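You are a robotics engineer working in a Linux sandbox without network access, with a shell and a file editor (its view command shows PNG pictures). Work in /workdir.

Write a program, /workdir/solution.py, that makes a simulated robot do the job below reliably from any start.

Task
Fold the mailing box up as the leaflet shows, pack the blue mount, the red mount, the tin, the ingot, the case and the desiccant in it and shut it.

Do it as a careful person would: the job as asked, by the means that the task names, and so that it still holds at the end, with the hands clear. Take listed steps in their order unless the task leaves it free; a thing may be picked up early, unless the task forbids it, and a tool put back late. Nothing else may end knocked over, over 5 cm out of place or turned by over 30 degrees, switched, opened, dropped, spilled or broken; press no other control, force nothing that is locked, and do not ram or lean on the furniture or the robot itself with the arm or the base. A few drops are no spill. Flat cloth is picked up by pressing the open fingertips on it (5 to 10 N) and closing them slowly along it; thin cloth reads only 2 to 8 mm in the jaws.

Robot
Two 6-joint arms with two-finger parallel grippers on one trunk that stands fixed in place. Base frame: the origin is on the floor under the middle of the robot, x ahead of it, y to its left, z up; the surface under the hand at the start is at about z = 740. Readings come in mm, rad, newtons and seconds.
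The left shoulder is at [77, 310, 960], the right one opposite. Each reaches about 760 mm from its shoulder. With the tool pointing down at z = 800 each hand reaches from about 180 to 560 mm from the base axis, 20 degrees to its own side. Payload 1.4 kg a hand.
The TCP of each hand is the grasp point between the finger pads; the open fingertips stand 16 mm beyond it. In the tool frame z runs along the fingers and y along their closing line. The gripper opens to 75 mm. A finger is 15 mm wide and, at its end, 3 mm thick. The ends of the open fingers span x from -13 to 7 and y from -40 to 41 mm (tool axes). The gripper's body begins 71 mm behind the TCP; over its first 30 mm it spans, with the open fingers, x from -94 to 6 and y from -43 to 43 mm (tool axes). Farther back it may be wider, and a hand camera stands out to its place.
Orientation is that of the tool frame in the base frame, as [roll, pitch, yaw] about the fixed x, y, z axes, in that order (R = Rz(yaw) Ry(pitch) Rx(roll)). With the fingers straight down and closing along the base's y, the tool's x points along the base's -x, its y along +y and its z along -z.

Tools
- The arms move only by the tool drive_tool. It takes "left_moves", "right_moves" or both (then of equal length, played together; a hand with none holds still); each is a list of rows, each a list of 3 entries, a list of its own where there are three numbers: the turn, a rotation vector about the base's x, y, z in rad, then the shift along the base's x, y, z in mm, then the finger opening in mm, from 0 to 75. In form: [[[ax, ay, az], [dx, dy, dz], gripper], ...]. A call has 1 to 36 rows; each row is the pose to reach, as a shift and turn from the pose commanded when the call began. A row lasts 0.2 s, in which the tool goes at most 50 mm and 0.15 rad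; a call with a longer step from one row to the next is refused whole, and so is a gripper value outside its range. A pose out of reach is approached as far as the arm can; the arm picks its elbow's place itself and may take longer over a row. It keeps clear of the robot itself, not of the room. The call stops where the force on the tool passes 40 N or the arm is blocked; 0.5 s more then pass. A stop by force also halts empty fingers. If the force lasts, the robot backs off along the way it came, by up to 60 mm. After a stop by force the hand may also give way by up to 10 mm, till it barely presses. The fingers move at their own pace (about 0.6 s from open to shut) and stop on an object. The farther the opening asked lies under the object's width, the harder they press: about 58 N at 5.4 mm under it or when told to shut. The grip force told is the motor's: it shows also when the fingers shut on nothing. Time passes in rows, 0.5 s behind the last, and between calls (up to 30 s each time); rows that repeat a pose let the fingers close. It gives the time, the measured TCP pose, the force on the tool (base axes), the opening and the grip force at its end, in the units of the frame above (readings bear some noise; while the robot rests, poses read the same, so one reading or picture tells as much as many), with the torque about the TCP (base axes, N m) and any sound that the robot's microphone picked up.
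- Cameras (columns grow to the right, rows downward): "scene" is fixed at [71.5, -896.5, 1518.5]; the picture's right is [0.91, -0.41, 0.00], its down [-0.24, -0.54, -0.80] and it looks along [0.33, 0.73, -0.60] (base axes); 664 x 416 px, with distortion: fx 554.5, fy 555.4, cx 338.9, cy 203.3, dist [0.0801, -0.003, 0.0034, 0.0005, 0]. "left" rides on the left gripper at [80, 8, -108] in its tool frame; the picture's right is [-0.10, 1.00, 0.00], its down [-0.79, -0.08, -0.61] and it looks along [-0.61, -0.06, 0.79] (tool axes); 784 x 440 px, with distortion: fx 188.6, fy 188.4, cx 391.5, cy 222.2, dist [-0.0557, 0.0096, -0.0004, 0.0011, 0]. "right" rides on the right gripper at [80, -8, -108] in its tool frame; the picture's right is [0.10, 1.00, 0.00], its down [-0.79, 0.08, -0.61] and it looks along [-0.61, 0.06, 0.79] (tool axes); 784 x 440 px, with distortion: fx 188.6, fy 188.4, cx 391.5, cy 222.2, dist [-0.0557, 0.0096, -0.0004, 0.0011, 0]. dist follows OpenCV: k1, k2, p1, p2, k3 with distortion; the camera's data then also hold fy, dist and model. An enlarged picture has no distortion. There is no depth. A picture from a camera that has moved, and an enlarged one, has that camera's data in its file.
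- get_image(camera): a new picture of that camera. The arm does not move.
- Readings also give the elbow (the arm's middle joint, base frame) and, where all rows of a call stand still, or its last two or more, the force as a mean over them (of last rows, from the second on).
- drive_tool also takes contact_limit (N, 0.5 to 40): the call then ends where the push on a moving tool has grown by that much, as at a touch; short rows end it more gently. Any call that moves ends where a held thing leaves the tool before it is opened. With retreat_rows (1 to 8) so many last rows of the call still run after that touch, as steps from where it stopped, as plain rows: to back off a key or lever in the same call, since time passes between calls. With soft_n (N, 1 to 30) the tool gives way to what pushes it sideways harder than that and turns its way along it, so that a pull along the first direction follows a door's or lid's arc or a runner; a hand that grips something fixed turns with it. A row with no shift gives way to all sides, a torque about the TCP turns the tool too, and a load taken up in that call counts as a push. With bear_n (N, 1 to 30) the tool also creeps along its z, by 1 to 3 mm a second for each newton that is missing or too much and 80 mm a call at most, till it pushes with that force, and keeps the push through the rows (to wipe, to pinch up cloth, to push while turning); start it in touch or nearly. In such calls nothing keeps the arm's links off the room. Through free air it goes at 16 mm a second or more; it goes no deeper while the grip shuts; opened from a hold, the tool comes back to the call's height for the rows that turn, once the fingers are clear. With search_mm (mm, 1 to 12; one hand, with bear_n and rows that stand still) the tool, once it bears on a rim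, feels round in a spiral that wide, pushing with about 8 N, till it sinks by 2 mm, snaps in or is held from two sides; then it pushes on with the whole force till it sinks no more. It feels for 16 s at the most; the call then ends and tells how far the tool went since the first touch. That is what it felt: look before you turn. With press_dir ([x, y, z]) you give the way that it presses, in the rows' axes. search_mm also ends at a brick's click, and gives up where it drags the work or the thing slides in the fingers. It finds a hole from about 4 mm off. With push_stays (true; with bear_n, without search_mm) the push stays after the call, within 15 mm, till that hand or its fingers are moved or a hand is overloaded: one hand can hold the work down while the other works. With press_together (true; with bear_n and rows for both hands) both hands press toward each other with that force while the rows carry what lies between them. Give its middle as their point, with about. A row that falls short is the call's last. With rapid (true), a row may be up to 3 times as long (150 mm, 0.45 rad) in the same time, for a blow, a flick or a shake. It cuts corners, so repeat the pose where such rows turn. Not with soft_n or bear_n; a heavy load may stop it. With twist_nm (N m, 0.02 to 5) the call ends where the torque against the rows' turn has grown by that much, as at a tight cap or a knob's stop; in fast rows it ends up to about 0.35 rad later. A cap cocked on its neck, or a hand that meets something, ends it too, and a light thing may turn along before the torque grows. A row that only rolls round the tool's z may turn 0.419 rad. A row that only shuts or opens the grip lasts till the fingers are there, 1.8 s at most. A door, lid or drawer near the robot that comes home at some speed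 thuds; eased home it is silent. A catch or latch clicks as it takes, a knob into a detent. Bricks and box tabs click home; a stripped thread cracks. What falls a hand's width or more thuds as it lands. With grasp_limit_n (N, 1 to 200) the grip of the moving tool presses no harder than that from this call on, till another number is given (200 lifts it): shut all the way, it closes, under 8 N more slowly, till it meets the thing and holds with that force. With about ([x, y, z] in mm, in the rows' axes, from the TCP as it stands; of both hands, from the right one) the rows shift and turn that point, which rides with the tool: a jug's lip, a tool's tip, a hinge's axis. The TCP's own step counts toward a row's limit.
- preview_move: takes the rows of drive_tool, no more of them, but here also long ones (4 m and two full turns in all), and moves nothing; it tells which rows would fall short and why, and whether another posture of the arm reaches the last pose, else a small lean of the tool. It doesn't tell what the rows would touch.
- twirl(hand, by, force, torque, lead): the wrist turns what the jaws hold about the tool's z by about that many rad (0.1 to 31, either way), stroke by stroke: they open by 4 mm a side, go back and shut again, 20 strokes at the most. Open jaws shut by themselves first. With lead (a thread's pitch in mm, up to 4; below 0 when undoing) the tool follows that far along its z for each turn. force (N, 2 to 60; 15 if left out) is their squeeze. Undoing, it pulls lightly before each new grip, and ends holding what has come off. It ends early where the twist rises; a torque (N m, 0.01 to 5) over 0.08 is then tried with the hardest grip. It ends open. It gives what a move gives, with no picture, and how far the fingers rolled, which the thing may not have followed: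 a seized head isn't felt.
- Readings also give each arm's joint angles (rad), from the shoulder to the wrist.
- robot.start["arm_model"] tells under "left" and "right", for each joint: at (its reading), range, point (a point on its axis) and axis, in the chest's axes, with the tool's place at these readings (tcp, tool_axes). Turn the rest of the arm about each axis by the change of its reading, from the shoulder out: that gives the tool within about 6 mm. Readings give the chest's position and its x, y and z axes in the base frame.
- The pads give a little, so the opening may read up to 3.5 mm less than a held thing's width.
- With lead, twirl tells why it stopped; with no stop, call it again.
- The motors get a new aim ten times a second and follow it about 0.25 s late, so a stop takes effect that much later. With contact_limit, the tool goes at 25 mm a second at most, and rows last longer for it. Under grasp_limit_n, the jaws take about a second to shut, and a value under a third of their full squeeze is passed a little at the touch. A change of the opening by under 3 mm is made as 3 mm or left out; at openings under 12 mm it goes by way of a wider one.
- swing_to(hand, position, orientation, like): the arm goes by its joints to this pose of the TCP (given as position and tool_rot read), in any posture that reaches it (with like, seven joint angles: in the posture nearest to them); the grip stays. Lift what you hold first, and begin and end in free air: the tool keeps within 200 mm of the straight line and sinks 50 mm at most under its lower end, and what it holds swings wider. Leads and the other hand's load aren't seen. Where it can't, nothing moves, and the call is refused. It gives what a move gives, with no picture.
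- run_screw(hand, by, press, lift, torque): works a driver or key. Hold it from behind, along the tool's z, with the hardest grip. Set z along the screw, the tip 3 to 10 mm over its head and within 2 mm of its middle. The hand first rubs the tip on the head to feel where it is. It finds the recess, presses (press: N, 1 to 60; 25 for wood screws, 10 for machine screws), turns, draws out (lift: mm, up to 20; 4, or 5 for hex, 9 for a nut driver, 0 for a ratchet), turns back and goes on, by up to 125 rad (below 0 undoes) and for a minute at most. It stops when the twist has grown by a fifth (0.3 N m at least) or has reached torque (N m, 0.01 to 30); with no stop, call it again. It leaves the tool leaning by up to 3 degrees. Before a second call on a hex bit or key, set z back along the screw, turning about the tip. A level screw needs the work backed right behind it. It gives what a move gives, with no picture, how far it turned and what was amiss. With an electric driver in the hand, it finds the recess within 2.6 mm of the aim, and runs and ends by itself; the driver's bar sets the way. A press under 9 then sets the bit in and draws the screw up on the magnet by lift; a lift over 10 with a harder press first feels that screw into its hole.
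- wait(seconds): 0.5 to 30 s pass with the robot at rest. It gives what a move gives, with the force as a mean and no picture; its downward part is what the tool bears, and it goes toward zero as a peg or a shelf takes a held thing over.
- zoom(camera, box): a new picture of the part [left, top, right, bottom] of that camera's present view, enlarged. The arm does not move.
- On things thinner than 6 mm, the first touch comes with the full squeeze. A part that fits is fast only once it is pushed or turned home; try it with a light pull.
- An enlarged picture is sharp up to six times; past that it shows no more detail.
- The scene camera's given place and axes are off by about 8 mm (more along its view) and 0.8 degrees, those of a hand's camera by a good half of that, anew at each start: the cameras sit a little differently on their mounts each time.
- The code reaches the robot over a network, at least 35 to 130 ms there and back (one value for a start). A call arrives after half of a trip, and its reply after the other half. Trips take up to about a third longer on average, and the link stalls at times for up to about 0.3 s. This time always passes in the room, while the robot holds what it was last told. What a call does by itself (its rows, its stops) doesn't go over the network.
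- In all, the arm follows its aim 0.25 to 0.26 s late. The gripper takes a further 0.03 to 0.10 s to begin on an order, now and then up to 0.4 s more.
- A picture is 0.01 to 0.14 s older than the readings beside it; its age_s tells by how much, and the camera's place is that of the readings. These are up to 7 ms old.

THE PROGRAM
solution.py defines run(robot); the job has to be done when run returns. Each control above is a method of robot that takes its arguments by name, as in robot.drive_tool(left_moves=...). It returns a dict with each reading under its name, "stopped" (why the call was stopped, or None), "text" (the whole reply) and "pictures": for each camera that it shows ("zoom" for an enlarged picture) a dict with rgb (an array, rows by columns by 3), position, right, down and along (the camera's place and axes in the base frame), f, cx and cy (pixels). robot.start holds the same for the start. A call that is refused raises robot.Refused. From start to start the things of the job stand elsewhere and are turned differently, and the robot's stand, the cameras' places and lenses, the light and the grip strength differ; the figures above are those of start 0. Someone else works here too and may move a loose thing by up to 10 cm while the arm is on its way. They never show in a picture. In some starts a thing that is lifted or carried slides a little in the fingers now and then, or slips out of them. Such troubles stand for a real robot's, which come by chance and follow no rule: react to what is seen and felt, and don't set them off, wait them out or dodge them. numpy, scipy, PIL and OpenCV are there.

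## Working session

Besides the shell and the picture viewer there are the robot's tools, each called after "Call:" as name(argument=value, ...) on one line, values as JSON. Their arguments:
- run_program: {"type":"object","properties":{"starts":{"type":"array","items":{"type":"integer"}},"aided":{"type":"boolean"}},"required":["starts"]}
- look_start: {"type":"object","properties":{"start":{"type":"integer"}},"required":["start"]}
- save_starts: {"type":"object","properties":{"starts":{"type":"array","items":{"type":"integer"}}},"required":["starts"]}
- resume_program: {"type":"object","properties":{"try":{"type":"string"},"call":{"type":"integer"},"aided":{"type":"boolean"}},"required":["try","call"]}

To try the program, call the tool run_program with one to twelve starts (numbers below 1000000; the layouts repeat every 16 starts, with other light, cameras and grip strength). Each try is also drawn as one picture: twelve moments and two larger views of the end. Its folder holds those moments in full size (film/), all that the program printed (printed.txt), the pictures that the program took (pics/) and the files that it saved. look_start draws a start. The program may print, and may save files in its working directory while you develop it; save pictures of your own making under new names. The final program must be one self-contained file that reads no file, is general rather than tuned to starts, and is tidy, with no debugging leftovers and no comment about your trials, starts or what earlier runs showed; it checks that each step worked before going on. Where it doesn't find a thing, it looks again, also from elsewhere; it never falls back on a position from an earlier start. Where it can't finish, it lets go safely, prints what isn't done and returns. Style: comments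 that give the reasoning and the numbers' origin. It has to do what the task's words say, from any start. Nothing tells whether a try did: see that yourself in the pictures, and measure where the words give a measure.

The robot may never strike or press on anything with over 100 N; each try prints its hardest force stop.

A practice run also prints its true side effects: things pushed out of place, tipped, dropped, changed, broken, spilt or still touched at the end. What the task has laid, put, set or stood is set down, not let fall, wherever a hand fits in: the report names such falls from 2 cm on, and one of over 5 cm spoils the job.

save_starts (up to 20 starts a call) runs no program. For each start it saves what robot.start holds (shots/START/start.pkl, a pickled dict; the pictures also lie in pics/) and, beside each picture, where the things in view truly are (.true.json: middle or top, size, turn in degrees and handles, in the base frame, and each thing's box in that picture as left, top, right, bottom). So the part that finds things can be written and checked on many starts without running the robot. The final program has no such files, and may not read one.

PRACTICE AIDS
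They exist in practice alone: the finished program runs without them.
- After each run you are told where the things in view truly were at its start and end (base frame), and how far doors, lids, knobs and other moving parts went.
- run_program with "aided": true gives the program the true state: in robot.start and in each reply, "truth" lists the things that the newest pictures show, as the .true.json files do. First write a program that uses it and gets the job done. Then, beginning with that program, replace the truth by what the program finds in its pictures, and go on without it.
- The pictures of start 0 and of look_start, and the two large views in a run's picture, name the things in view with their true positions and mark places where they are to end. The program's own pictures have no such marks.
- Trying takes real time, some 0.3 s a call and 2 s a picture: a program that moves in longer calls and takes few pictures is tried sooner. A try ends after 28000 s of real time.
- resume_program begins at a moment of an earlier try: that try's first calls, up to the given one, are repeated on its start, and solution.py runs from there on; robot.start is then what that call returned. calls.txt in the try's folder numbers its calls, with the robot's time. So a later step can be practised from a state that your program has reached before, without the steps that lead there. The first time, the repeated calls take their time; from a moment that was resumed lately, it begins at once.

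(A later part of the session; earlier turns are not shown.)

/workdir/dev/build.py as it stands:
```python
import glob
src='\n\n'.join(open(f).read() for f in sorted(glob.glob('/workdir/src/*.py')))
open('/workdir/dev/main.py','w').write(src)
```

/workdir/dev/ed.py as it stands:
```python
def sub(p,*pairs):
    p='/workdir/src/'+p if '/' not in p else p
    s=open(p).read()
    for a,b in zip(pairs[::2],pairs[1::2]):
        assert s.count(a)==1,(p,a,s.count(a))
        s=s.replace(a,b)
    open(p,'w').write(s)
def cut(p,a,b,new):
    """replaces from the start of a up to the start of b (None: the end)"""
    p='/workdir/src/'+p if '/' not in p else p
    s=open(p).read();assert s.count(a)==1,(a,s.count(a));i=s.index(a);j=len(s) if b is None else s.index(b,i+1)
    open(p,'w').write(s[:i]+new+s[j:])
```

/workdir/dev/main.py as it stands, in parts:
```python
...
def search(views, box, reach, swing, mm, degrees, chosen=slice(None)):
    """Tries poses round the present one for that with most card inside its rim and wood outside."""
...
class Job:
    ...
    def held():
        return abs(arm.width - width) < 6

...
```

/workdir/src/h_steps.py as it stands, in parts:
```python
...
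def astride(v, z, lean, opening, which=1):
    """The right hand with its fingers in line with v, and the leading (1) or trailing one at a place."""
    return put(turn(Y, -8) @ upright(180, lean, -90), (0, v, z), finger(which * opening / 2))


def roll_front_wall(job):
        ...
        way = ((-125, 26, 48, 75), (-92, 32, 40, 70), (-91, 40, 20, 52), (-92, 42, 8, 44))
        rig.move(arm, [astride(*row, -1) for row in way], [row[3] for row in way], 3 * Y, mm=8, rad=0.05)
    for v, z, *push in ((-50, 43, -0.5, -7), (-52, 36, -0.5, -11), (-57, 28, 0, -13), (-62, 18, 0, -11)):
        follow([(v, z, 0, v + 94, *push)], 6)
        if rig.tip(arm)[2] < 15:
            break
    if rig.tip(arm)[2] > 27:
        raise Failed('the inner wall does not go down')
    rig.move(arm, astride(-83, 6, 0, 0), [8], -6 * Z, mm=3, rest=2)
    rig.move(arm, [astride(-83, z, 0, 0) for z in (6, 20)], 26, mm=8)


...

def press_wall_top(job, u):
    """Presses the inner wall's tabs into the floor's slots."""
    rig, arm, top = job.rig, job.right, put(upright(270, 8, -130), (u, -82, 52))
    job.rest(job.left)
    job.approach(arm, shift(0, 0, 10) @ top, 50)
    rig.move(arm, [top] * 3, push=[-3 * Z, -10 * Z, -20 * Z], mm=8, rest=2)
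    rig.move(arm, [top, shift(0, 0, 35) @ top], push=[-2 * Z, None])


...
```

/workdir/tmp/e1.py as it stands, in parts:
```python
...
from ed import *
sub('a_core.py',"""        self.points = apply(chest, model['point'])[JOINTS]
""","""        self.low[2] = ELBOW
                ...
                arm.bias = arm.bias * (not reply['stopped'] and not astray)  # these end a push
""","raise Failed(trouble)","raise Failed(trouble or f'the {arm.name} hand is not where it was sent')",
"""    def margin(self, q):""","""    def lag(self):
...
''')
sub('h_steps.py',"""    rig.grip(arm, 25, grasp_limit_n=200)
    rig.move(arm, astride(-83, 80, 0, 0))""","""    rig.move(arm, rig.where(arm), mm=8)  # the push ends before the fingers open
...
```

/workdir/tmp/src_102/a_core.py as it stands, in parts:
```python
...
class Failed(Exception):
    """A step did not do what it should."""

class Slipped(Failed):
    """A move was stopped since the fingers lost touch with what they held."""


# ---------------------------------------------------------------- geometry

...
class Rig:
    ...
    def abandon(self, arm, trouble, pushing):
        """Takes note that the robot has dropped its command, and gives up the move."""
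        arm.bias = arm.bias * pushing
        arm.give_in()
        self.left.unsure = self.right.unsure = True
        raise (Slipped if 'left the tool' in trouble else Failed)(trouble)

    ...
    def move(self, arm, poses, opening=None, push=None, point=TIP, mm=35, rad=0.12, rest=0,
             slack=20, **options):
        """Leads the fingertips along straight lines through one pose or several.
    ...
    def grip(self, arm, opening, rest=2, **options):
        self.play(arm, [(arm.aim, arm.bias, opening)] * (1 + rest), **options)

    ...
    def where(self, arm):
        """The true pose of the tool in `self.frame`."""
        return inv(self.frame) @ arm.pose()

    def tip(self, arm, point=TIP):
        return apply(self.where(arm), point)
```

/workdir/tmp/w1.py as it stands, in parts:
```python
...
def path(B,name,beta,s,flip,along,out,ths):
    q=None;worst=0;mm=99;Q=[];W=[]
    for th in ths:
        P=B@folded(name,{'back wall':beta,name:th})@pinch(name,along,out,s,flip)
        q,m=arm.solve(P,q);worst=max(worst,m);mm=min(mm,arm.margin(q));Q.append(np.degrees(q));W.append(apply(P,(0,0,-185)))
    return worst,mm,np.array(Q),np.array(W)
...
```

```bash
cd /workdir && cat > dev/st.sh <<'E'
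#!/bin/bash
# st.sh RUN: grips in roll/seat_tabs
for d in /workdir/runs/$1*; do echo -n "== $(basename $d | cut -d_ -f2) "; grep -E 'seat_tabs|press_wall|roll_front_wall|LOOK.*front wall' $d/log.txt | python3 -c "
import sys,re
o=[]
for l in sys.stdin:
    if 'LOOK' in l: o.append('|LOOK'+re.search(r\"front wall': \(?(\d+)\",l).group(1)+'|' if re.search(r\"front wall': \(?(\d+)\",l) else '|');continue
    m=re.search(r'(\w+):\d+<\w+ r tip \[ *(\S+) +(\S+) +(\S+) *\].* o (\S+) g (\S+) F \[(\S+), (\S+), (\S+)\]',l)
    if not m: continue
    n=m.group(1)[0];w=float(m.group(5));c='*'*l.count('click')+('L' if 'left the tool' in l else '')
    if n=='r' and w>16 or n=='s' and w>16 and not c: 
        if o and o[-1]!=';': o.append(';')
        continue
    o.append(f'{n if n!=\"s\" else \"\"}{w:.1f}/{float(m.group(6)):.0f}/{float(m.group(9)):.0f}{c}')
print(' '.join(o)[:${2:-600}])
"; done
E
chmod +x dev/st.sh; dev/st.sh 098; dev/st.sh 102; dev/st.sh 104
```

```text
== start112 |LOOK28| r3.7/0/3 r3.7/0/3 f45.3/0/-1 f45.3/0/3 f45.3/0/4 f45.3/0/6 f45.6/1/6 f45.6/1/7 f45.6/0/5 f42.8/1/6 f36.9/2/4 r8.4/49/4 ; 14.6/1/-1 8.7/32/-1 8.7/32/-1 8.7/32/8 8.7/32/10 8.7/32/15 8.7/32/20 8.7/32/1 13.6/0/-2 8.7/38/0 8.7/38/1 8.7/38/8 8.7/38/12 8.7/39/16 8.7/38/21 8.7/38/0 13.6/0/-1 9.0/21/-0 9.0/21/-0 9.0/21/9 9.0/21/12 9.0/22/17 9.0/22/21 9.0/22/1 ; |LOOK90| 13.9/0/0 9.0/20/1 9.0/20/2 9.0/20/10 9.0/20/13 9.0/20/19 9.3/20/23 9.3/20/0 14.3/0/0 9.3/16/0 9.3/9/0 9.3/9/10** 9.3/9/0 ; |LOOK89|
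== start114 |LOOK29| r3.9/0/1 r3.9/0/2 f46.4/0/-1 f46.0/0/2 f46.2/0/4 f46.4/0/5 f46.5/0/6 f46.6/0/4 f43.6/1/5 f43.6/1/8 f37.0/1/4 r10.0/14/6 ; 13.9/0/-2 8.8/23/-0 8.8/22/-1 8.8/23/7 8.8/22/10 8.8/23/15 8.8/23/19 8.8/22/1 13.9/0/-1 8.8/23/-1 8.8/24/1 8.8/23/7 8.8/23/12 8.8/23/15 8.8/24/19 8.8/24/2 13.8/0/-3 8.8/23/0 8.8/24/-0 8.8/24/7 8.8/24/10 8.8/23/15 8.8/23/18 8.8/23/1 ; |LOOK55| |LOOK53| ; f43.4/1/3 f43.4/0/1 r9.2/7/4 ; 14.2/0/-2 8.8/23/0 8.8/23/-1 8.8/23/8 8.8/23/11 9.0/23/16 9.0/23/21 9.0/23/1 13.9/0/-3 8.8/24/1 8.8/24/0 8.8/25/8 9.0/25/12 9.0/25/14 9.0/24/19 9.0/25/1 13.9/0/-1 9.0/23/1 9.0/24/0 9.0
== start117 |LOOK28| r3.4/0/3 r3.4/0/2 f45.6/0/0 f45.2/0/2 f45.2/0/4 f45.6/0/4 f45.6/0/6 f46.0/1/5 f45.6/1/5 f42.9/0/6 f37.2/1/4 r8.4/50/5 ; 14.4/0/-3 9.1/21/-1 9.1/21/1 9.1/21/9 9.1/21/12 9.1/21/15 9.1/21/18 9.1/21/-0 14.1/0/-0 9.1/24/0** 9.1/24/0 9.1/24/0 ; |LOOK90|
== start118 |LOOK24| r4.5/0/1 r4.5/0/3 f45.4/0/-1 f45.4/0/2 f45.4/0/2 f45.4/0/5 f45.4/0/4 f45.4/0/4 f45.4/0/6 f42.6/1/7 f37.1/0/3 r9.0/18/4 ; 13.8/0/-2 9.0/17/-1 9.3/8/-1 9.3/8/8 9.3/9/11** 9.3/8/0 ; |LOOK90|
== start120 |LOOK29| r4.2/0/1 r4.2/0/3 f45.6/0/-1 f45.3/0/1 f45.3/0/4 f45.6/0/6 f45.6/0/5 f45.9/1/4 f45.6/1/5 f42.9/0/7 f37.2/0/5 r9.0/20/5 ; 13.8/0/-3 9.0/17/0 9.3/8/-0 9.3/7/8** 9.3/7/1 ; |LOOK89|
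== start131 |LOOK28| r3.6/0/2 r3.6/0/2 f46.1/0/-0 f46.1/0/2 f46.1/0/3 f46.1/0/4 f46.1/0/5 f46.4/0/6 f43.6/1/5 f43.6/0/6 f36.7/1/4 r9.0/20/5 ; 14.0/0/-2 9.4/19/0 9.4/20/1 9.4/8/7 9.4/8/11** 9.4/9/1 ; |LOOK90|
== start141 |LOOK28| r3.8/0/2 r3.8/0/2 f46.4/0/0 f46.0/0/2 f46.4/0/5 f46.4/0/4 f46.4/0/5 f46.4/0/5 f43.7/0/6 f43.7/1/6 f37.2/1/3 r8.7/28/4 ; 13.7/0/-1 8.7/19/-0 8.7/19/1 8.7/19/8 8.7/18/12 9.1/19/14 9.1/20/20 9.1/20/1 14.1/0/-1 9.1/21/-0 9.5/7/0 9.5/7/8** 9.5/7/-0 ; |LOOK90|
== start143 |LOOK31| r4.7/0/-0 r4.7/0/2 f46.0/0/-1 f46.0/0/3 f46.0/0/4 f46.0/0/6 f46.0/0/6 f46.3/1/6 f43.4/1/5 f43.4/0/6 f36.7/1/4 r8.6/51/6 ; 14.6/0/-0 8.8/37/-1 8.8/37/0 8.8/37/7 8.8/38/11 8.8/38/14 8.8/38/19 8.8/38/1 13.8/0/-2 8.8/38/-0 8.8/38/-0 8.8/38/8 8.8/38/12 8.8/39/14** 8.8/38/2 ; |LOOK89|
== start147 |LOOK29| r3.4/0/1 r3.4/0/2 f46.0/0/-0 f45.8/0/2 f45.8/0/4 f46.0/0/6 f46.2/0/6 f46.2/1/6 f43.3/1/5 f43.3/0/6 f36.9/1/4 r8.9/13/4 ; 14.1/0/-1 8.6/37/0 8.6/37/-0 8.6/38/9 8.6/37/11 8.6/37/16 8.6/37/20 8.6/38/0 13.7/0/-0 8.9/20/0 8.9/20/0 8.9/20/9 8.9/20/12 8.9/20/16 9.1/21/20 9.1/22/1** ; |LOOK90|
== start151 |LOOK28| r3.9/0/3 r3.9/0/3 f45.4/0/-1 f45.1/0/2 f45.4/0/3 f45.4/0/6 f45.4/0/6 f45.6/1/6 f45.6/0/4 f42.6/1/6 f37.0/1/2 r9.5/11/5 ; 14.3/0/-2 9.0/34/0 9.0/35/-0 9.0/34/8 9.0/34/12 9.0/34/16 9.0/34/21 9.0/34/0 14.0/0/-1 9.0/34/0 9.0/34/0 9.0/34/9 9.0/34/12 9.0/34/17 9.0/34/20 9.0/34/1 14.0/0/-2 9.2/18/-0** 9.2/18/-1 9.2/18/0 ; |LOOK90|
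== start161 |LOOK22| r3.6/0/2 r3.6/0/3 f46.2/0/0 f46.0/0/2 f46.0/0/3 f46.2/0/5 f46.2/0/5 f46.4/0/5 f43.6/0/5 f43.6/1/6 f38.2/1/4 r9.0/11/5 ; 14.0/0/-0 9.4/6/1 9.4/6/7** 9.4/6/1 ; |LOOK90|
== start162 |LOOK30| r4.0/0/3 r4.0/0/2 f45.5/0/0 f45.4/0/1 f45.4/0/2 f45.6/0/6 f45.8/0/7 f45.8/1/7 f42.9/0/5 f43.0/1/7 f37.4/1/5 r9.2/8/5 ; 14.2/0/-2 9.6/6/-1 9.6/6/8** 9.6/6/1 ; |LOOK89|
== start164 |LOOK28| r3.0/0/2 r3.0/0/3 f45.2/0/-1 f45.2/0/2 f45.2/0/3 f45.2/0/6 f45.6/0/6 f45.6/0/4 f45.6/0/5 f42.6/1/7 f37.2/1/5 r8.4/49/4 ; 14.4/0/-2 8.7/58/1L 13.7/0/-0 8.7/58/-1L 13.7/0/-1 8.7/58/-0L 13.7/0/-0 8.7/58/-1L 13.7/0/-0 8.7/58/0L 13.7/0/0 8.7/58/-1L 13.7/0/0 8.7/58/0L 13.7/0/-1 8.7/58/-0L 13.7/0/-0 8.7/58/-0L 13.7/0/-0 8.7/58/0L 13.7/0/-0 8.7/58/0L 13.7/0/0 8.7/58/-1L ; |LOOK90| p50.2/0/1 p50.2/0/1 p49.8/0/18** p50.2/0/-2 |LOOK90|
== start165 |LOOK29| r3.7/0/3 r3.7/0/1 f45.9/0/-0 f45.9/0/2 f45.9/0/3 f45.9/0/5 f46.2/0/4 f46.2/1/6 f43.5/0/6 f43.5/0/8 f37.1/2/4 r8.8/21/5 ; 13.9/0/-3 8.8/50/1L 13.6/0/-1 8.8/50/0L 13.6/0/-0 8.8/50/1L 13.9/0/-1 8.8/50/1L 13.9/0/-0 8.8/50/0L 13.9/0/0 8.8/50/-0**L ; |LOOK90|
== start167 |LOOK29| r3.1/0/1 r3.1/0/2 f46.2/0/-1 f46.2/0/2 f46.2/0/4 f46.2/0/6 f46.4/0/6 f46.4/1/5 f43.6/0/5 f43.8/1/5 f37.2/1/4 r8.6/46/5 ; 14.5/0/-2 8.6/54/0L 14.5/0/-1 11.4/10/1L 12.3/3/-1 9.5/5/0 9.5/5/7 9.5/4/8** 9.5/4/-0 ; |LOOK90|
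== start169 |LOOK30| r3.3/0/2 r3.3/0/3 f46.2/0/0 f46.2/0/2 f46.2/0/4 f46.2/0/5 f46.2/0/5 f46.6/0/5 f43.7/1/4 f43.7/0/7 f37.0/1/4 r8.9/20/5 ; 14.1/0/-2 9.6/11/0 9.6/10/7 9.6/11/11 9.6/11/15 9.2/9/13** 9.2/9/-1 ; |LOOK89|
== start170 |LOOK30| r3.1/0/2 r3.1/0/3 f46.0/0/-1 f45.8/0/3 f45.9/0/4 f46.0/0/5 f46.2/0/5 f46.2/1/4 f43.4/2/5 f43.4/1/7 f36.8/1/2 r8.4/51/5 ; 14.4/0/-2 9.9/3/0L 14.2/3/0 8.4/59/-0L 12.8/4/0 10.5/18/-0 9.4/11/8 9.4/11/11 9.4/12/15 9.4/12/19 9.4/12/1 12.4/3/-1 8.5/59/0L 12.8/3/0 8.5/59/-1L 13.0/4/-0 10.3/24/0 10.0/22/1 14.4/3/0 10.3/20/2 10.7/10/0L 14.1/3/1 11.2/10/-0L 12.3/4/1 11.1/15/1 10.9/14/10 10.9/14/13 10.9/14/17 10.9/14/22 8.4/59/-0L 12.9/4/2 10.9/6/2 10.9/7/10 10.9/8/12 11.2/9/16 11.5/10/18 11.5/10/2 12.6/4/-1 11.2/12/-1 11.1/11/7 11.1/11/12 10.9/11/15 11.1/10/19 10.8/9/1 14.2/3/-1 9.9/9/-1L ; |LOO
== start171 |LOOK28| r3.1/0/-1 r3.1/0/3 f46.1/0/0 f45.9/0/2 f46.1/0/4 f46.1/0/5 f46.3/0/4 f46.4/1/6 f43.4/0/5 f43.6/1/7 f36.9/1/4 r8.8/21/5 ; 13.9/0/-2 9.5/10/-0 9.5/9/7 9.5/10/10 9.5/10/14 9.7/11/17 9.4/9/-2 14.2/0/-0 9.5/6/-0 9.5/5/7** 9.5/6/-0 ; |LOOK91|
== start172 |LOOK29| r4.8/0/2 r4.8/0/4 f45.8/0/-2 f45.6/0/1 f45.6/0/4 f45.8/0/4 f45.9/0/5 f46.0/0/8 f43.0/0/8 f43.0/1/7 f37.3/1/6 r8.4/50/5 ; 14.4/0/-1 8.6/58/1L 13.6/0/-0 8.6/58/0L 13.6/0/-1 8.6/59/-0L 13.6/0/-1 8.6/59/1L 13.6/0/0 8.6/60/-1L 13.6/0/-0 8.7/59/-0L 13.8/0/1 8.6/59/-1L 13.6/0/1 8.6/58/1L 13.6/0/0 8.6/60/-0L 13.6/0/-1 8.6/59/-0L 13.6/0/-1 8.6/59/-0L 13.6/0/1 8.7/59/0L ; |LOOK89| p50.0/0/-0 p50.0/0/0 p49.8/0/19** p50.0/0/-2 |LOOK89|
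== start174 |LOOK30| r4.7/0/0 r4.7/0/3 f45.4/0/-0 f45.4/0/2 f45.4/0/4 f45.4/0/5 f45.7/1/5 f45.7/1/6 f45.7/0/5 f42.8/0/5 f37.1/1/4 r9.0/11/4 ; 14.0/0/-0 9.7/8/0 9.7/8/8 9.7/8/10 10.1/8/11 9.7/9/0 13.7/0/-2 9.7/10/0 9.4/10/7 9.4/10/11 9.4/8/10** 9.4/8/1 ; |LOOK87|
== start164 |LOOK28| r4.9/0/0 r4.9/0/4 f46.4/0/-0 f46.0/0/2 f46.0/0/4 f46.4/0/6 f46.4/0/4 f46.4/1/4 f43.7/0/4 f43.7/1/6 f36.9/1/3 r8.7/24/4 ; 9.1/20/0 9.1/20/0 ; 9.5/8/0 9.5/7/8** 9.5/7/0 ; |LOOK90|
== start165 |LOOK29| r3.1/0/2 r3.1/0/-0 f45.9/0/-1 f45.9/0/2 f45.9/0/4 f45.9/0/6 f46.2/0/6 f46.2/1/6 f43.5/0/3 f43.5/0/6 f36.7/1/4 r9.2/7/4 ; 9.9/5/1 9.5/5/7** 9.5/5/3 ; |LOOK90|
== start167 |LOOK29| r4.2/0/2 r4.2/0/2 f46.2/0/-0 f46.0/0/2 f46.0/0/3 f46.2/0/5 f46.2/0/6 f46.4/1/5 f43.6/1/5 f43.6/1/6 f36.7/1/5 r8.8/26/5 ; 9.2/20/0 9.2/20/-0 ; 9.2/9/-0 9.2/8/8 9.5/8/12** 9.5/8/1 ; |LOOK90|
== start170 |LOOK30| r3.4/0/2 r3.4/0/2 f46.2/0/-1 f46.0/0/3 f46.0/0/3 f46.2/0/5 f46.4/0/6 f46.4/1/6 f43.5/1/4 f43.5/1/6 f36.6/1/6 r8.4/51/5 ; 9.3/9/0 9.3/9/7 9.3/10/11** 9.4/10/1 ; |LOOK89|
== start172 |LOOK30| r3.2/0/0 r3.2/0/2 f45.9/0/-1 f45.8/0/3 f45.8/0/4 f46.0/0/6 f46.1/0/6 f46.2/0/5 f43.3/0/4 f43.3/2/4 f36.6/1/5 r8.9/20/4 ; 9.5/9/-1 9.5/10/8 9.5/9/12 8.6/39/15 8.6/40/20 8.6/40/0 ; 8.9/21/-0 8.9/22/0 ; 12.1/10/-0 12.0/10/9 12.0/9/13 12.7/8/13 13.9/9/15 13.8/8/-1 ; 13.1/9/-3 13.0/8/6 13.0/8/11 13.1/9/13 14.2/10/14 14.1/8/-3 ; |LOOK54| |LOOK55| ; f45.2/1/1 f42.4/0/2 r8.4/50/5 ; 8.5/50/-0 8.5/50/-0 ; 9.3/6/-0 9.5/6/7 9.3/6/10** 9.3/6/-1 ; |LOOK89|
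== start174 |LOOK30| r3.6/0/2 r3.6/0/2 f46.1/0/-0 f46.1/0/3 f46.1/0/4 f46.1/0/5 f46.1/0/4 f46.4/0/7 f43.6/0/5 f43.6/1/5 f37.4/1/4 r8.6/37/5 ; 9.0/19/0 9.0/20/-0 ; 13.0/6/1 13.0/6/9 13.3/8/12 13.7/10/13 14.8/9/13 14.8/8/1 ; 13.7/7/-3 13.7/7/7 13.7/7/10 14.0/9/12 14.8/7/12 14.4/7/0 ; 14.0/8/-1 14.0/7/8 14.0/7/9 14.4/8/12 15.1/8/13 15.1/7/-0 ; |LOOK56| |LOOK56| ; f45.4/1/1 f42.5/1/1 r8.6/38/5 ; 9.0/20/-1 9.0/20/-0 ; 9.4/7/0 9.4/7/8 9.4/7/9** 9.4/6/-1 ; |LOOK88|
```

```bash
cd /workdir && python3 - <<'E'
import sys; sys.path.insert(0,'dev')
from ed import *
cut('h_steps.py','''    rig.move(arm, astride(-83, 6, 0, 0), [8], -6 * Z''','def press_wall_top','''    close_plies(job)


def close_plies(job):
    """Squeezes the wall's plies together at their foot, which brings the tabs into the slots' mouths.

    The fingers are open before the hand rises: else they would draw the tabs out again.
    """
    job.rig.move(job.right, astride(-83, 6, 0, 0), [8], -6 * Z, mm=3, rest=2)
    job.rig.grip(job.right, 26)


def seat_tabs(job):
    """Strokes the inner wall down between the fingers till its tabs click.

    That takes a grip of about 10 N: under a hard one the inner wall sticks to the ears. The jaws
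    often pass so light a limit, so the grip is tried till it reads right.
    """
    def sprung():
        return arm.width > 10.5  # the three plies read about 9.4 mm when they lie close

    rig, arm, start = job.rig, job.right, astride(-83, 30, 0, 0)
    for _ in range(6):
        rig.move(arm, start, 18, mm=8)
        rig.grip(arm, 8, 3, grasp_limit_n=7)  # under 8 N the jaws shut slowly, and don't bounce
        for force in (10, 14, 18, 23):
            if rig.heard.count('click') > 1 or arm.squeeze > 18 or sprung() or rig.tip(arm)[2] < 14:
                break
            rig.move(arm, start, push=-force * Z, mm=4, rest=3)
        apart = sprung()
        rig.move(arm, rig.where(arm), mm=8)  # the push ends before the fingers open
        rig.grip(arm, 28, grasp_limit_n=200)
        if 'click' in rig.heard:
            break
        if apart:
            rig.move(arm, astride(-81, 12, 0, 0), mm=8)
            close_plies(job)
    rig.move(arm, astride(-83, 80, 0, 0))


''')
sub('a_core.py','''class Slipped(Failed):
    """A move was stopped since the fingers lost touch with what they held."""


''','',"raise (Slipped if 'left the tool' in trouble else Failed)(trouble)","raise Failed(trouble)")
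E
python3 dev/build.py; grep -n Slipped dev/*.py | head; grep -v '\]     ' runs/104_start174/log.txt | sed 's/  */ /g' | cut -c1-220 | sed -n '/fold_far_side/,/fold_front_ears/p'; grep 'fork' runs/104_start174/log.txt | sed 's/  */ /g' | cut -c1-200 | head -40
```

```text
[139 209s] STEP fold_far_side cpu 12
[145 217s] LOOK look:942<fold_far_side True [494. 235.3 -30.5] moved [-0.2 0.7 0.1] err [-2. 0.3 0.5] ev [347.2 348. ] {} 0.2s
[156 238s] LOOK look:942<repeat True [431.3 234.9 -34.5] moved [60.4 -0.3 -4. ] err [-1.7 -0.1 -0.5] ev [266. 268.] {'far side': (-1, 0.1)} 0.9s
[167 259s] LOOK look:942<repeat True [402.8 237.3 -35.7] moved [30.2 2.3 -1.2] err [-1.2 1.3 0.3] ev [261. 261.] {'far side': (0, 0.1)} 0.4s
[178 279s] LOOK look:942<repeat True [388.8 237.7 -36.2] moved [14.8 0.5 -0.5] err [-1.2 0.7 -0.2] ev [282.1 283. ] {'far side': (0, 0.1)} 0.4s
[187 301s] FORK far side 14
[193 307s] LOOK look:942<repeat True [389.3 237.4 -36.4] moved [ 0.6 -0.3 -0.2] err [-1.7 0.4 -0.4] ev [298.2 300. ] {'far side': (3, 2.6)} 0.4s
[199 323s] RAISE row 6 (left hand): the arm was blocked (hand on something outside); the commanded pose is now the measured one play:307 move:347 fork:1454 g:59
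[199 323s] LETGO
[216 344s] LOOK look:942<repeat True [391.3 237.1 -36.3] moved [ 1.9 -0.4 0.1] err [-0.7 1.1 -0.3] ev [762.7 854. ] {'far side': (4, 3.8)} 0.7s
[225 366s] FORK far side 18
[231 372s] LOOK look:942<repeat True [391.4 237.2 -36.2] moved [0.1 0.1 0.1] err [-1.6 1.2 -0.2] ev [302.9 304. ] {'far side': (5, 4.7)} 0.3s
[240 394s] FORK far side 19
[246 400s] LOOK look:942<repeat True [390.7 238.3 -36.4] moved [-0.8 1.1 -0.2] err [-1.3 1.3 0.6] ev [300.5 303. ] {'far side': (8, 7.8)} 0.3s
[252 416s] RAISE row 7 (left hand): the arm was blocked (hand on something outside); the commanded pose is now the measured one play:307 move:347 fork:1454 g:59
[252 416s] LETGO
[269 437s] LOOK look:942<repeat True [384.8 243.8 -37.2] moved [-5.8 5.5 -0.8] err [-1.2 0.8 -0.2] ev [696. 796.] {'far side': (19, 18.8)} 0.6s
[275 454s] RAISE row 7 (left hand): the force on the tool passed its limit at 40 N (the readings are from after the stop); the commanded pose is now the measured one play:307 move:347 fork:1454 g:59
[275 454s] LETGO
[292 475s] LOOK look:942<repeat True [380.4 248. -37.4] moved [-4.4 4.3 -0.2] err [-1.6 1. -0.4] ev [687. 782.] {'far side': (27, 25.8)} 0.6s
[301 498s] FORK far side 41
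[307 504s] LOOK look:942<repeat True [359.3 266. -40.3] moved [-21.2 18. -3. ] err [-0.7 0. -0.3] ev [273.7 274. ] {'far side': (35, 32.7)} 0.3s
[325 538s] LOOK look:942<repeat True [399.1 189. 0.7] moved [-10.9 2. 0.7] err [ 0.1 1. -0.3] ev [234.8 240. ] {'near back ear': (-3, 0.6), 'far side': (86, 85.9)} 0.3s
[325 538s] STEP fold_near_side cpu 20
[334 560s] FORK near side 14
[341 566s] LOOK look:942<repeat True [424.9 191. 2.5] moved [25.9 1.9 1.8] err [ 0.9 1. -0.5] ev [306.6 312. ] {'near side': (16, 16.5)} 0.3s
[350 589s] FORK near side 30
[357 595s] LOOK look:942<repeat True [453. 193.7 4.5] moved [28.1 2.8 2. ] err [ 1. 0.7 -0.5] ev [317.8 321. ] {'near side': (28, 28.7)} 0.4s
[369 614s] LOOK look:942<repeat True [437.2 190.7 3.7] moved [17.2 3.7 -0.8] err [ 1.2 0.7 -0.3] ev [293.7 298. ] {} 0.2s
[378 634s] FORK near side 42
[385 640s] LOOK look:942<repeat True [464.7 195.8 7. ] moved [27.5 5.1 3.2] err [-0.3 0.8 -0. ] ev [319.1 321. ] {'near side': (51, 50.3)} 0.4s
[397 659s] LOOK look:942<repeat True [440.5 191. 5.6] moved [20.5 4. -1.3] err [ 0.5 0. -0.4] ev [293.1 300. ] {} 0.2s
[415 694s] LOOK look:942<repeat True [384.6 164.7 0. ] moved [ 4.6 -1.3 0. ] err [0.6 0.7 0. ] ev [261.5 278. ] {'near side': (85, 84.6)} 0.3s
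[415 694s] STEP fold_front_ears cpu 23
[179 281s] fork:1443<stand_up l tip [114.2 2.5 33.9] lag [-0.7 2.5 2.4] o 74.9 g 0.0 F [-11.3, 5.6, 0.8] m 17 
[180 282s] fork:1443<stand_up l tip [115.2 1. 24. ] lag [0.3 1. 3.7] o 74.9 g 0.1 F [0.3, 0.2, 0.3] m 16 
[181 284s] fork:1445<stand_up l tip [111.5 -0. 4.5] lag [ 9.7 -0. -0.7] o 74.9 g 0.0 F [-1.9, 0.2, 1.8] m 16 
[182 286s] fork:1448<stand_up l tip [107.6 -2.6 -1.6] lag [-3.7 -2.6 -2.3] o 74.9 g 0.0 F [2.2, -2.3, 21.4] m 17 
[183 292s] fork:1450<stand_up l tip [110.5 -2.6 -2.8] lag [-0.7 -2.7 -3.5] o 60.5 g 11.7 F [3.8, -3.4, 18.8] m 16 
[184 294s] fork:1454<stand_up l tip [100.2 -3.4 6.1] lag [-9. -3.4 -8.2] o 44.6 g 0.0 F [4.0, -3.2, 17.1] m 15 
[186 300s] fork:1459<stand_up l tip [100.5 -3.4 13. ] lag [ 1.5 0.3 -1.6] o 46.4 g 0.1 F [1.3, -0.6, -1.7] m 14 
[187 301s] fork:1460<stand_up l tip [98.9 -3.5 63.2] lag [-1.2 0.2 -3.7] o 74.5 g 0.0 F [-3.6, 2.7, -1.6] m 15 
[194 309s] fork:1443<stand_up l tip [115.1 17.6 35.1] lag [ 0.3 -0.4 2.1] o 74.5 g 0.0 F [-11.9, 4.8, 1.3] m 14 
[195 310s] fork:1443<stand_up l tip [116. 17.9 25.6] lag [ 1.2 -0.1 3.1] o 74.5 g 0.1 F [0.9, 0.1, 2.3] m 14 
[196 312s] fork:1445<stand_up l tip [111.5 17.9 5. ] lag [ 9.7 -0.1 -0.2] o 74.9 g 1.3 F [6.6, -3.5, 2.2] m 14 
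[197 315s] fork:1448<stand_up l tip [108.2 15.3 -0.8] lag [-3. -2.7 -0.5] o 74.5 g 0.1 F [3.7, -2.0, 20.8] m 14 
[198 320s] fork:1450<stand_up l tip [114.6 15.4 -2.6] lag [ 3.4 -2.5 -2.3] o 51.8 g 8.6 F [3.0, -3.2, 20.1] m 14 
[199 323s] fork:1454<stand_up l tip [119.7 19.4 14.9] lag [10.3 1.4 2.2] o 42.1 g 0.1 F [-3.0, 0.9, 1.7] m 12 stopped in row 6 (left hand): the arm was blocked (hand on something outside); the command
[199 323s] RAISE row 6 (left hand): the arm was blocked (hand on something outside); the commanded pose is now the measured one play:307 move:347 fork:1454 g:59
[217 346s] fork:1443<stand_up l tip [116.8 10.7 34.8] lag [2. 0.7 1. ] o 74.9 g 0.0 F [3.0, -1.4, -0.4] m 15 stops so far: 1
[218 347s] fork:1443<stand_up l tip [116.5 10. 25.9] lag [1.7 0. 2.6] o 74.9 g 0.1 F [0.7, -0.4, 1.1] m 15 stops so far: 1
[219 350s] fork:1445<stand_up l tip [112.5 9.3 5.1] lag [10.7 -0.7 -0.1] o 74.9 g 0.7 F [10.5, -6.3, 0.5] m 14 stops so far: 1
[220 352s] fork:1448<stand_up l tip [107.7 5.8 -1.7] lag [-4.4 -3.2 -2. ] o 74.9 g 0.0 F [3.9, -2.6, 21.8] m 15 stops so far: 1
[221 358s] fork:1450<stand_up l tip [113.6 5.9 -2.6] lag [ 1.4 -3. -2.9] o 54.4 g 10.2 F [3.3, -3.1, 19.5] m 15 stops so far: 1
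[222 360s] fork:1454<stand_up l tip [105.5 5.3 6. ] lag [-4.8 -3.6 -7.2] o 42.5 g 0.2 F [1.0, -3.7, 16.9] m 13 stops so far: 1
[224 365s] fork:1459<stand_up l tip [109.1 7.3 14.1] lag [ 3.8 2.2 -0.9] o 48.2 g 0.0 F [3.6, -2.3, -1.6] m 13 stops so far: 1
[225 366s] fork:1460<stand_up l tip [104.4 5.7 63.3] lag [-2.1 0.6 -3.7] o 74.9 g 0.1 F [-0.6, 0.0, -1.9] m 13 stops so far: 1
[232 374s] fork:1443<stand_up l tip [115.4 1.6 37.2] lag [0.7 1.6 2.5] o 74.9 g 0.0 F [-12.1, 5.2, 0.8] m 16 stops so far: 1
[233 375s] fork:1443<stand_up l tip [116.3 1.4 28.5] lag [1.6 1.4 4.3] o 74.9 g 0.1 F [-0.3, 0.4, 0.9] m 16 stops so far: 1
[234 377s] fork:1445<stand_up l tip [111.4 0.6 5.5] lag [9.7 0.6 0.3] o 74.9 g 0.0 F [5.4, -2.5, 2.7] m 16 stops so far: 1
[235 380s] fork:1448<stand_up l tip [107.7 -2.7 -2. ] lag [-3.4 -3.2 -2.7] o 74.9 g 0.1 F [-2.6, -0.4, 20.4] m 16 stops so far: 1
[236 385s] fork:1450<stand_up l tip [110.5 -2.1 -2.8] lag [-0.6 -2.6 -3.5] o 61.6 g 9.9 F [1.8, -3.7, 20.0] m 16 stops so far: 1
[237 387s] fork:1454<stand_up l tip [102.6 -3.5 7.4] lag [-6.3 -4. -7.1] o 47.9 g 0.1 F [4.4, -2.3, 15.5] m 14 stops so far: 1
[239 392s] fork:1459<stand_up l tip [103.7 -2.6 14. ] lag [ 3.3 0.7 -0.9] o 47.5 g 0.2 F [-0.1, 0.3, -3.4] m 14 stops so far: 1
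[240 394s] fork:1460<stand_up l tip [100.1 -2.7 63.4] lag [-1.5 0.6 -3.6] o 74.9 g 0.1 F [5.6, -2.5, -3.3] m 14 stops so far: 1
[247 402s] fork:1443<stand_up l tip [113.7 18.9 39.5] lag [-0.7 0.9 1.8] o 74.9 g 0.0 F [-12.4, 3.8, 1.0] m 14 stops so far: 1
[248 403s] fork:1443<stand_up l tip [114.7 17.9 30.2] lag [ 0.4 -0.1 2.9] o 74.9 g 0.2 F [-7.7, 4.2, 1.6] m 14 stops so far: 1
[249 405s] fork:1445<stand_up l tip [110. 17.9 4.8] lag [ 8.6 -0.1 -0.4] o 74.9 g 1.0 F [6.8, -3.8, 2.0] m 13 stops so far: 1
[250 408s] fork:1448<stand_up l tip [104.5 15.2 -2.8] lag [-5.2 -2.6 -5.2] o 74.2 g 0.0 F [10.3, -7.1, 19.5] m 13 stops so far: 1
[251 413s] fork:1450<stand_up l tip [103.1 15.5 -2.5] lag [-6.6 -2.3 -4.8] o 69.8 g 12.6 F [2.6, -3.4, 19.2] m 13 stops so far: 1
[252 416s] fork:1454<stand_up l tip [105.7 16.6 17.3] lag [-0.2 -1.2 -1.6] o 52.2 g 0.0 F [-4.9, 1.2, 1.4] m 11 stopped in row 7 (left hand): the arm was blocked (hand on something outside); the comma
[252 416s] RAISE row 7 (left hand): the arm was blocked (hand on something outside); the commanded pose is now the measured one play:307 move:347 fork:1454 g:59
[270 440s] fork:1443<stand_up l tip [112.2 9.7 46.7] lag [ 0. -0.3 0.6] o 74.9 g 0.1 F [-11.4, 5.8, 0.7] m 13 stops so far: 2
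[271 440s] fork:1443<stand_up l tip [113.7 10.2 39.3] lag [1.5 0.2 3.2] o 74.9 g 0.0 F [-1.4, -0.2, 1.2] m 14 stops so far: 2
```

```bash
cd /workdir && cat dev/build.py; awk 'length>110{print FILENAME":"FNR": "length}' src/*.py | tr '\n' ' '; echo; awk 'length>100' src/*.py | wc -l; ls start0/pics; ls tmp | head -50 | tr '\n' ' '
```

```text
import glob
src='\n\n'.join(open(f).read() for f in sorted(glob.glob('/workdir/src/*.py')))
open('/workdir/dev/main.py','w').write(src)
src/b_box.py:41: 114 src/b_box.py:48: 112 src/b_box.py:49: 112 src/c_sight.py:72: 114 src/c_sight.py:123: 116 src/c_sight.py:156: 115 src/d_things.py:110: 115 src/e_job.py:119: 117 src/e_job.py:132: 112 src/f_carry.py:15: 113 src/f_carry.py:19: 118 src/f_carry.py:64: 113 src/f_carry.py:80: 115 src/f_carry.py:155: 112 src/f_carry.py:174: 115 src/f_carry.py:214: 126 src/f_carry.py:231: 143 src/g_fold.py:109: 115 src/h_steps.py:55: 112 src/h_steps.py:219: 125 src/h_steps.py:220: 126 src/h_steps.py:227: 112 src/h_steps.py:333: 115 src/h_steps.py:338: 119 src/h_steps.py:342: 120 src/h_steps.py:350: 114 
107
000_left.json
000_left.png
000_right.json
000_right.png
000_scene.json
000_scene.png
R.pkl cal.py cal2.py cal7.pkl cal7_left.pkl cal7_right.pkl carve.py cfg_all.py cfg_close.py coll.py coll2.py coll3.py e1.py e2.py e3.py geo.py leaf.py leaflet.png m0.png m1.png p1.py p2.py p3.py p4.py q1.py reach.py rect.py s1.py s2.py s3.py s4.py s5.py s6.py s7.py s8.py src_102 stiff.py stub.py t1.py t2.py t3.py t4.py t5.py t6.py t7.py t8.py t9.py top.py top2.py views.pkl 
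```

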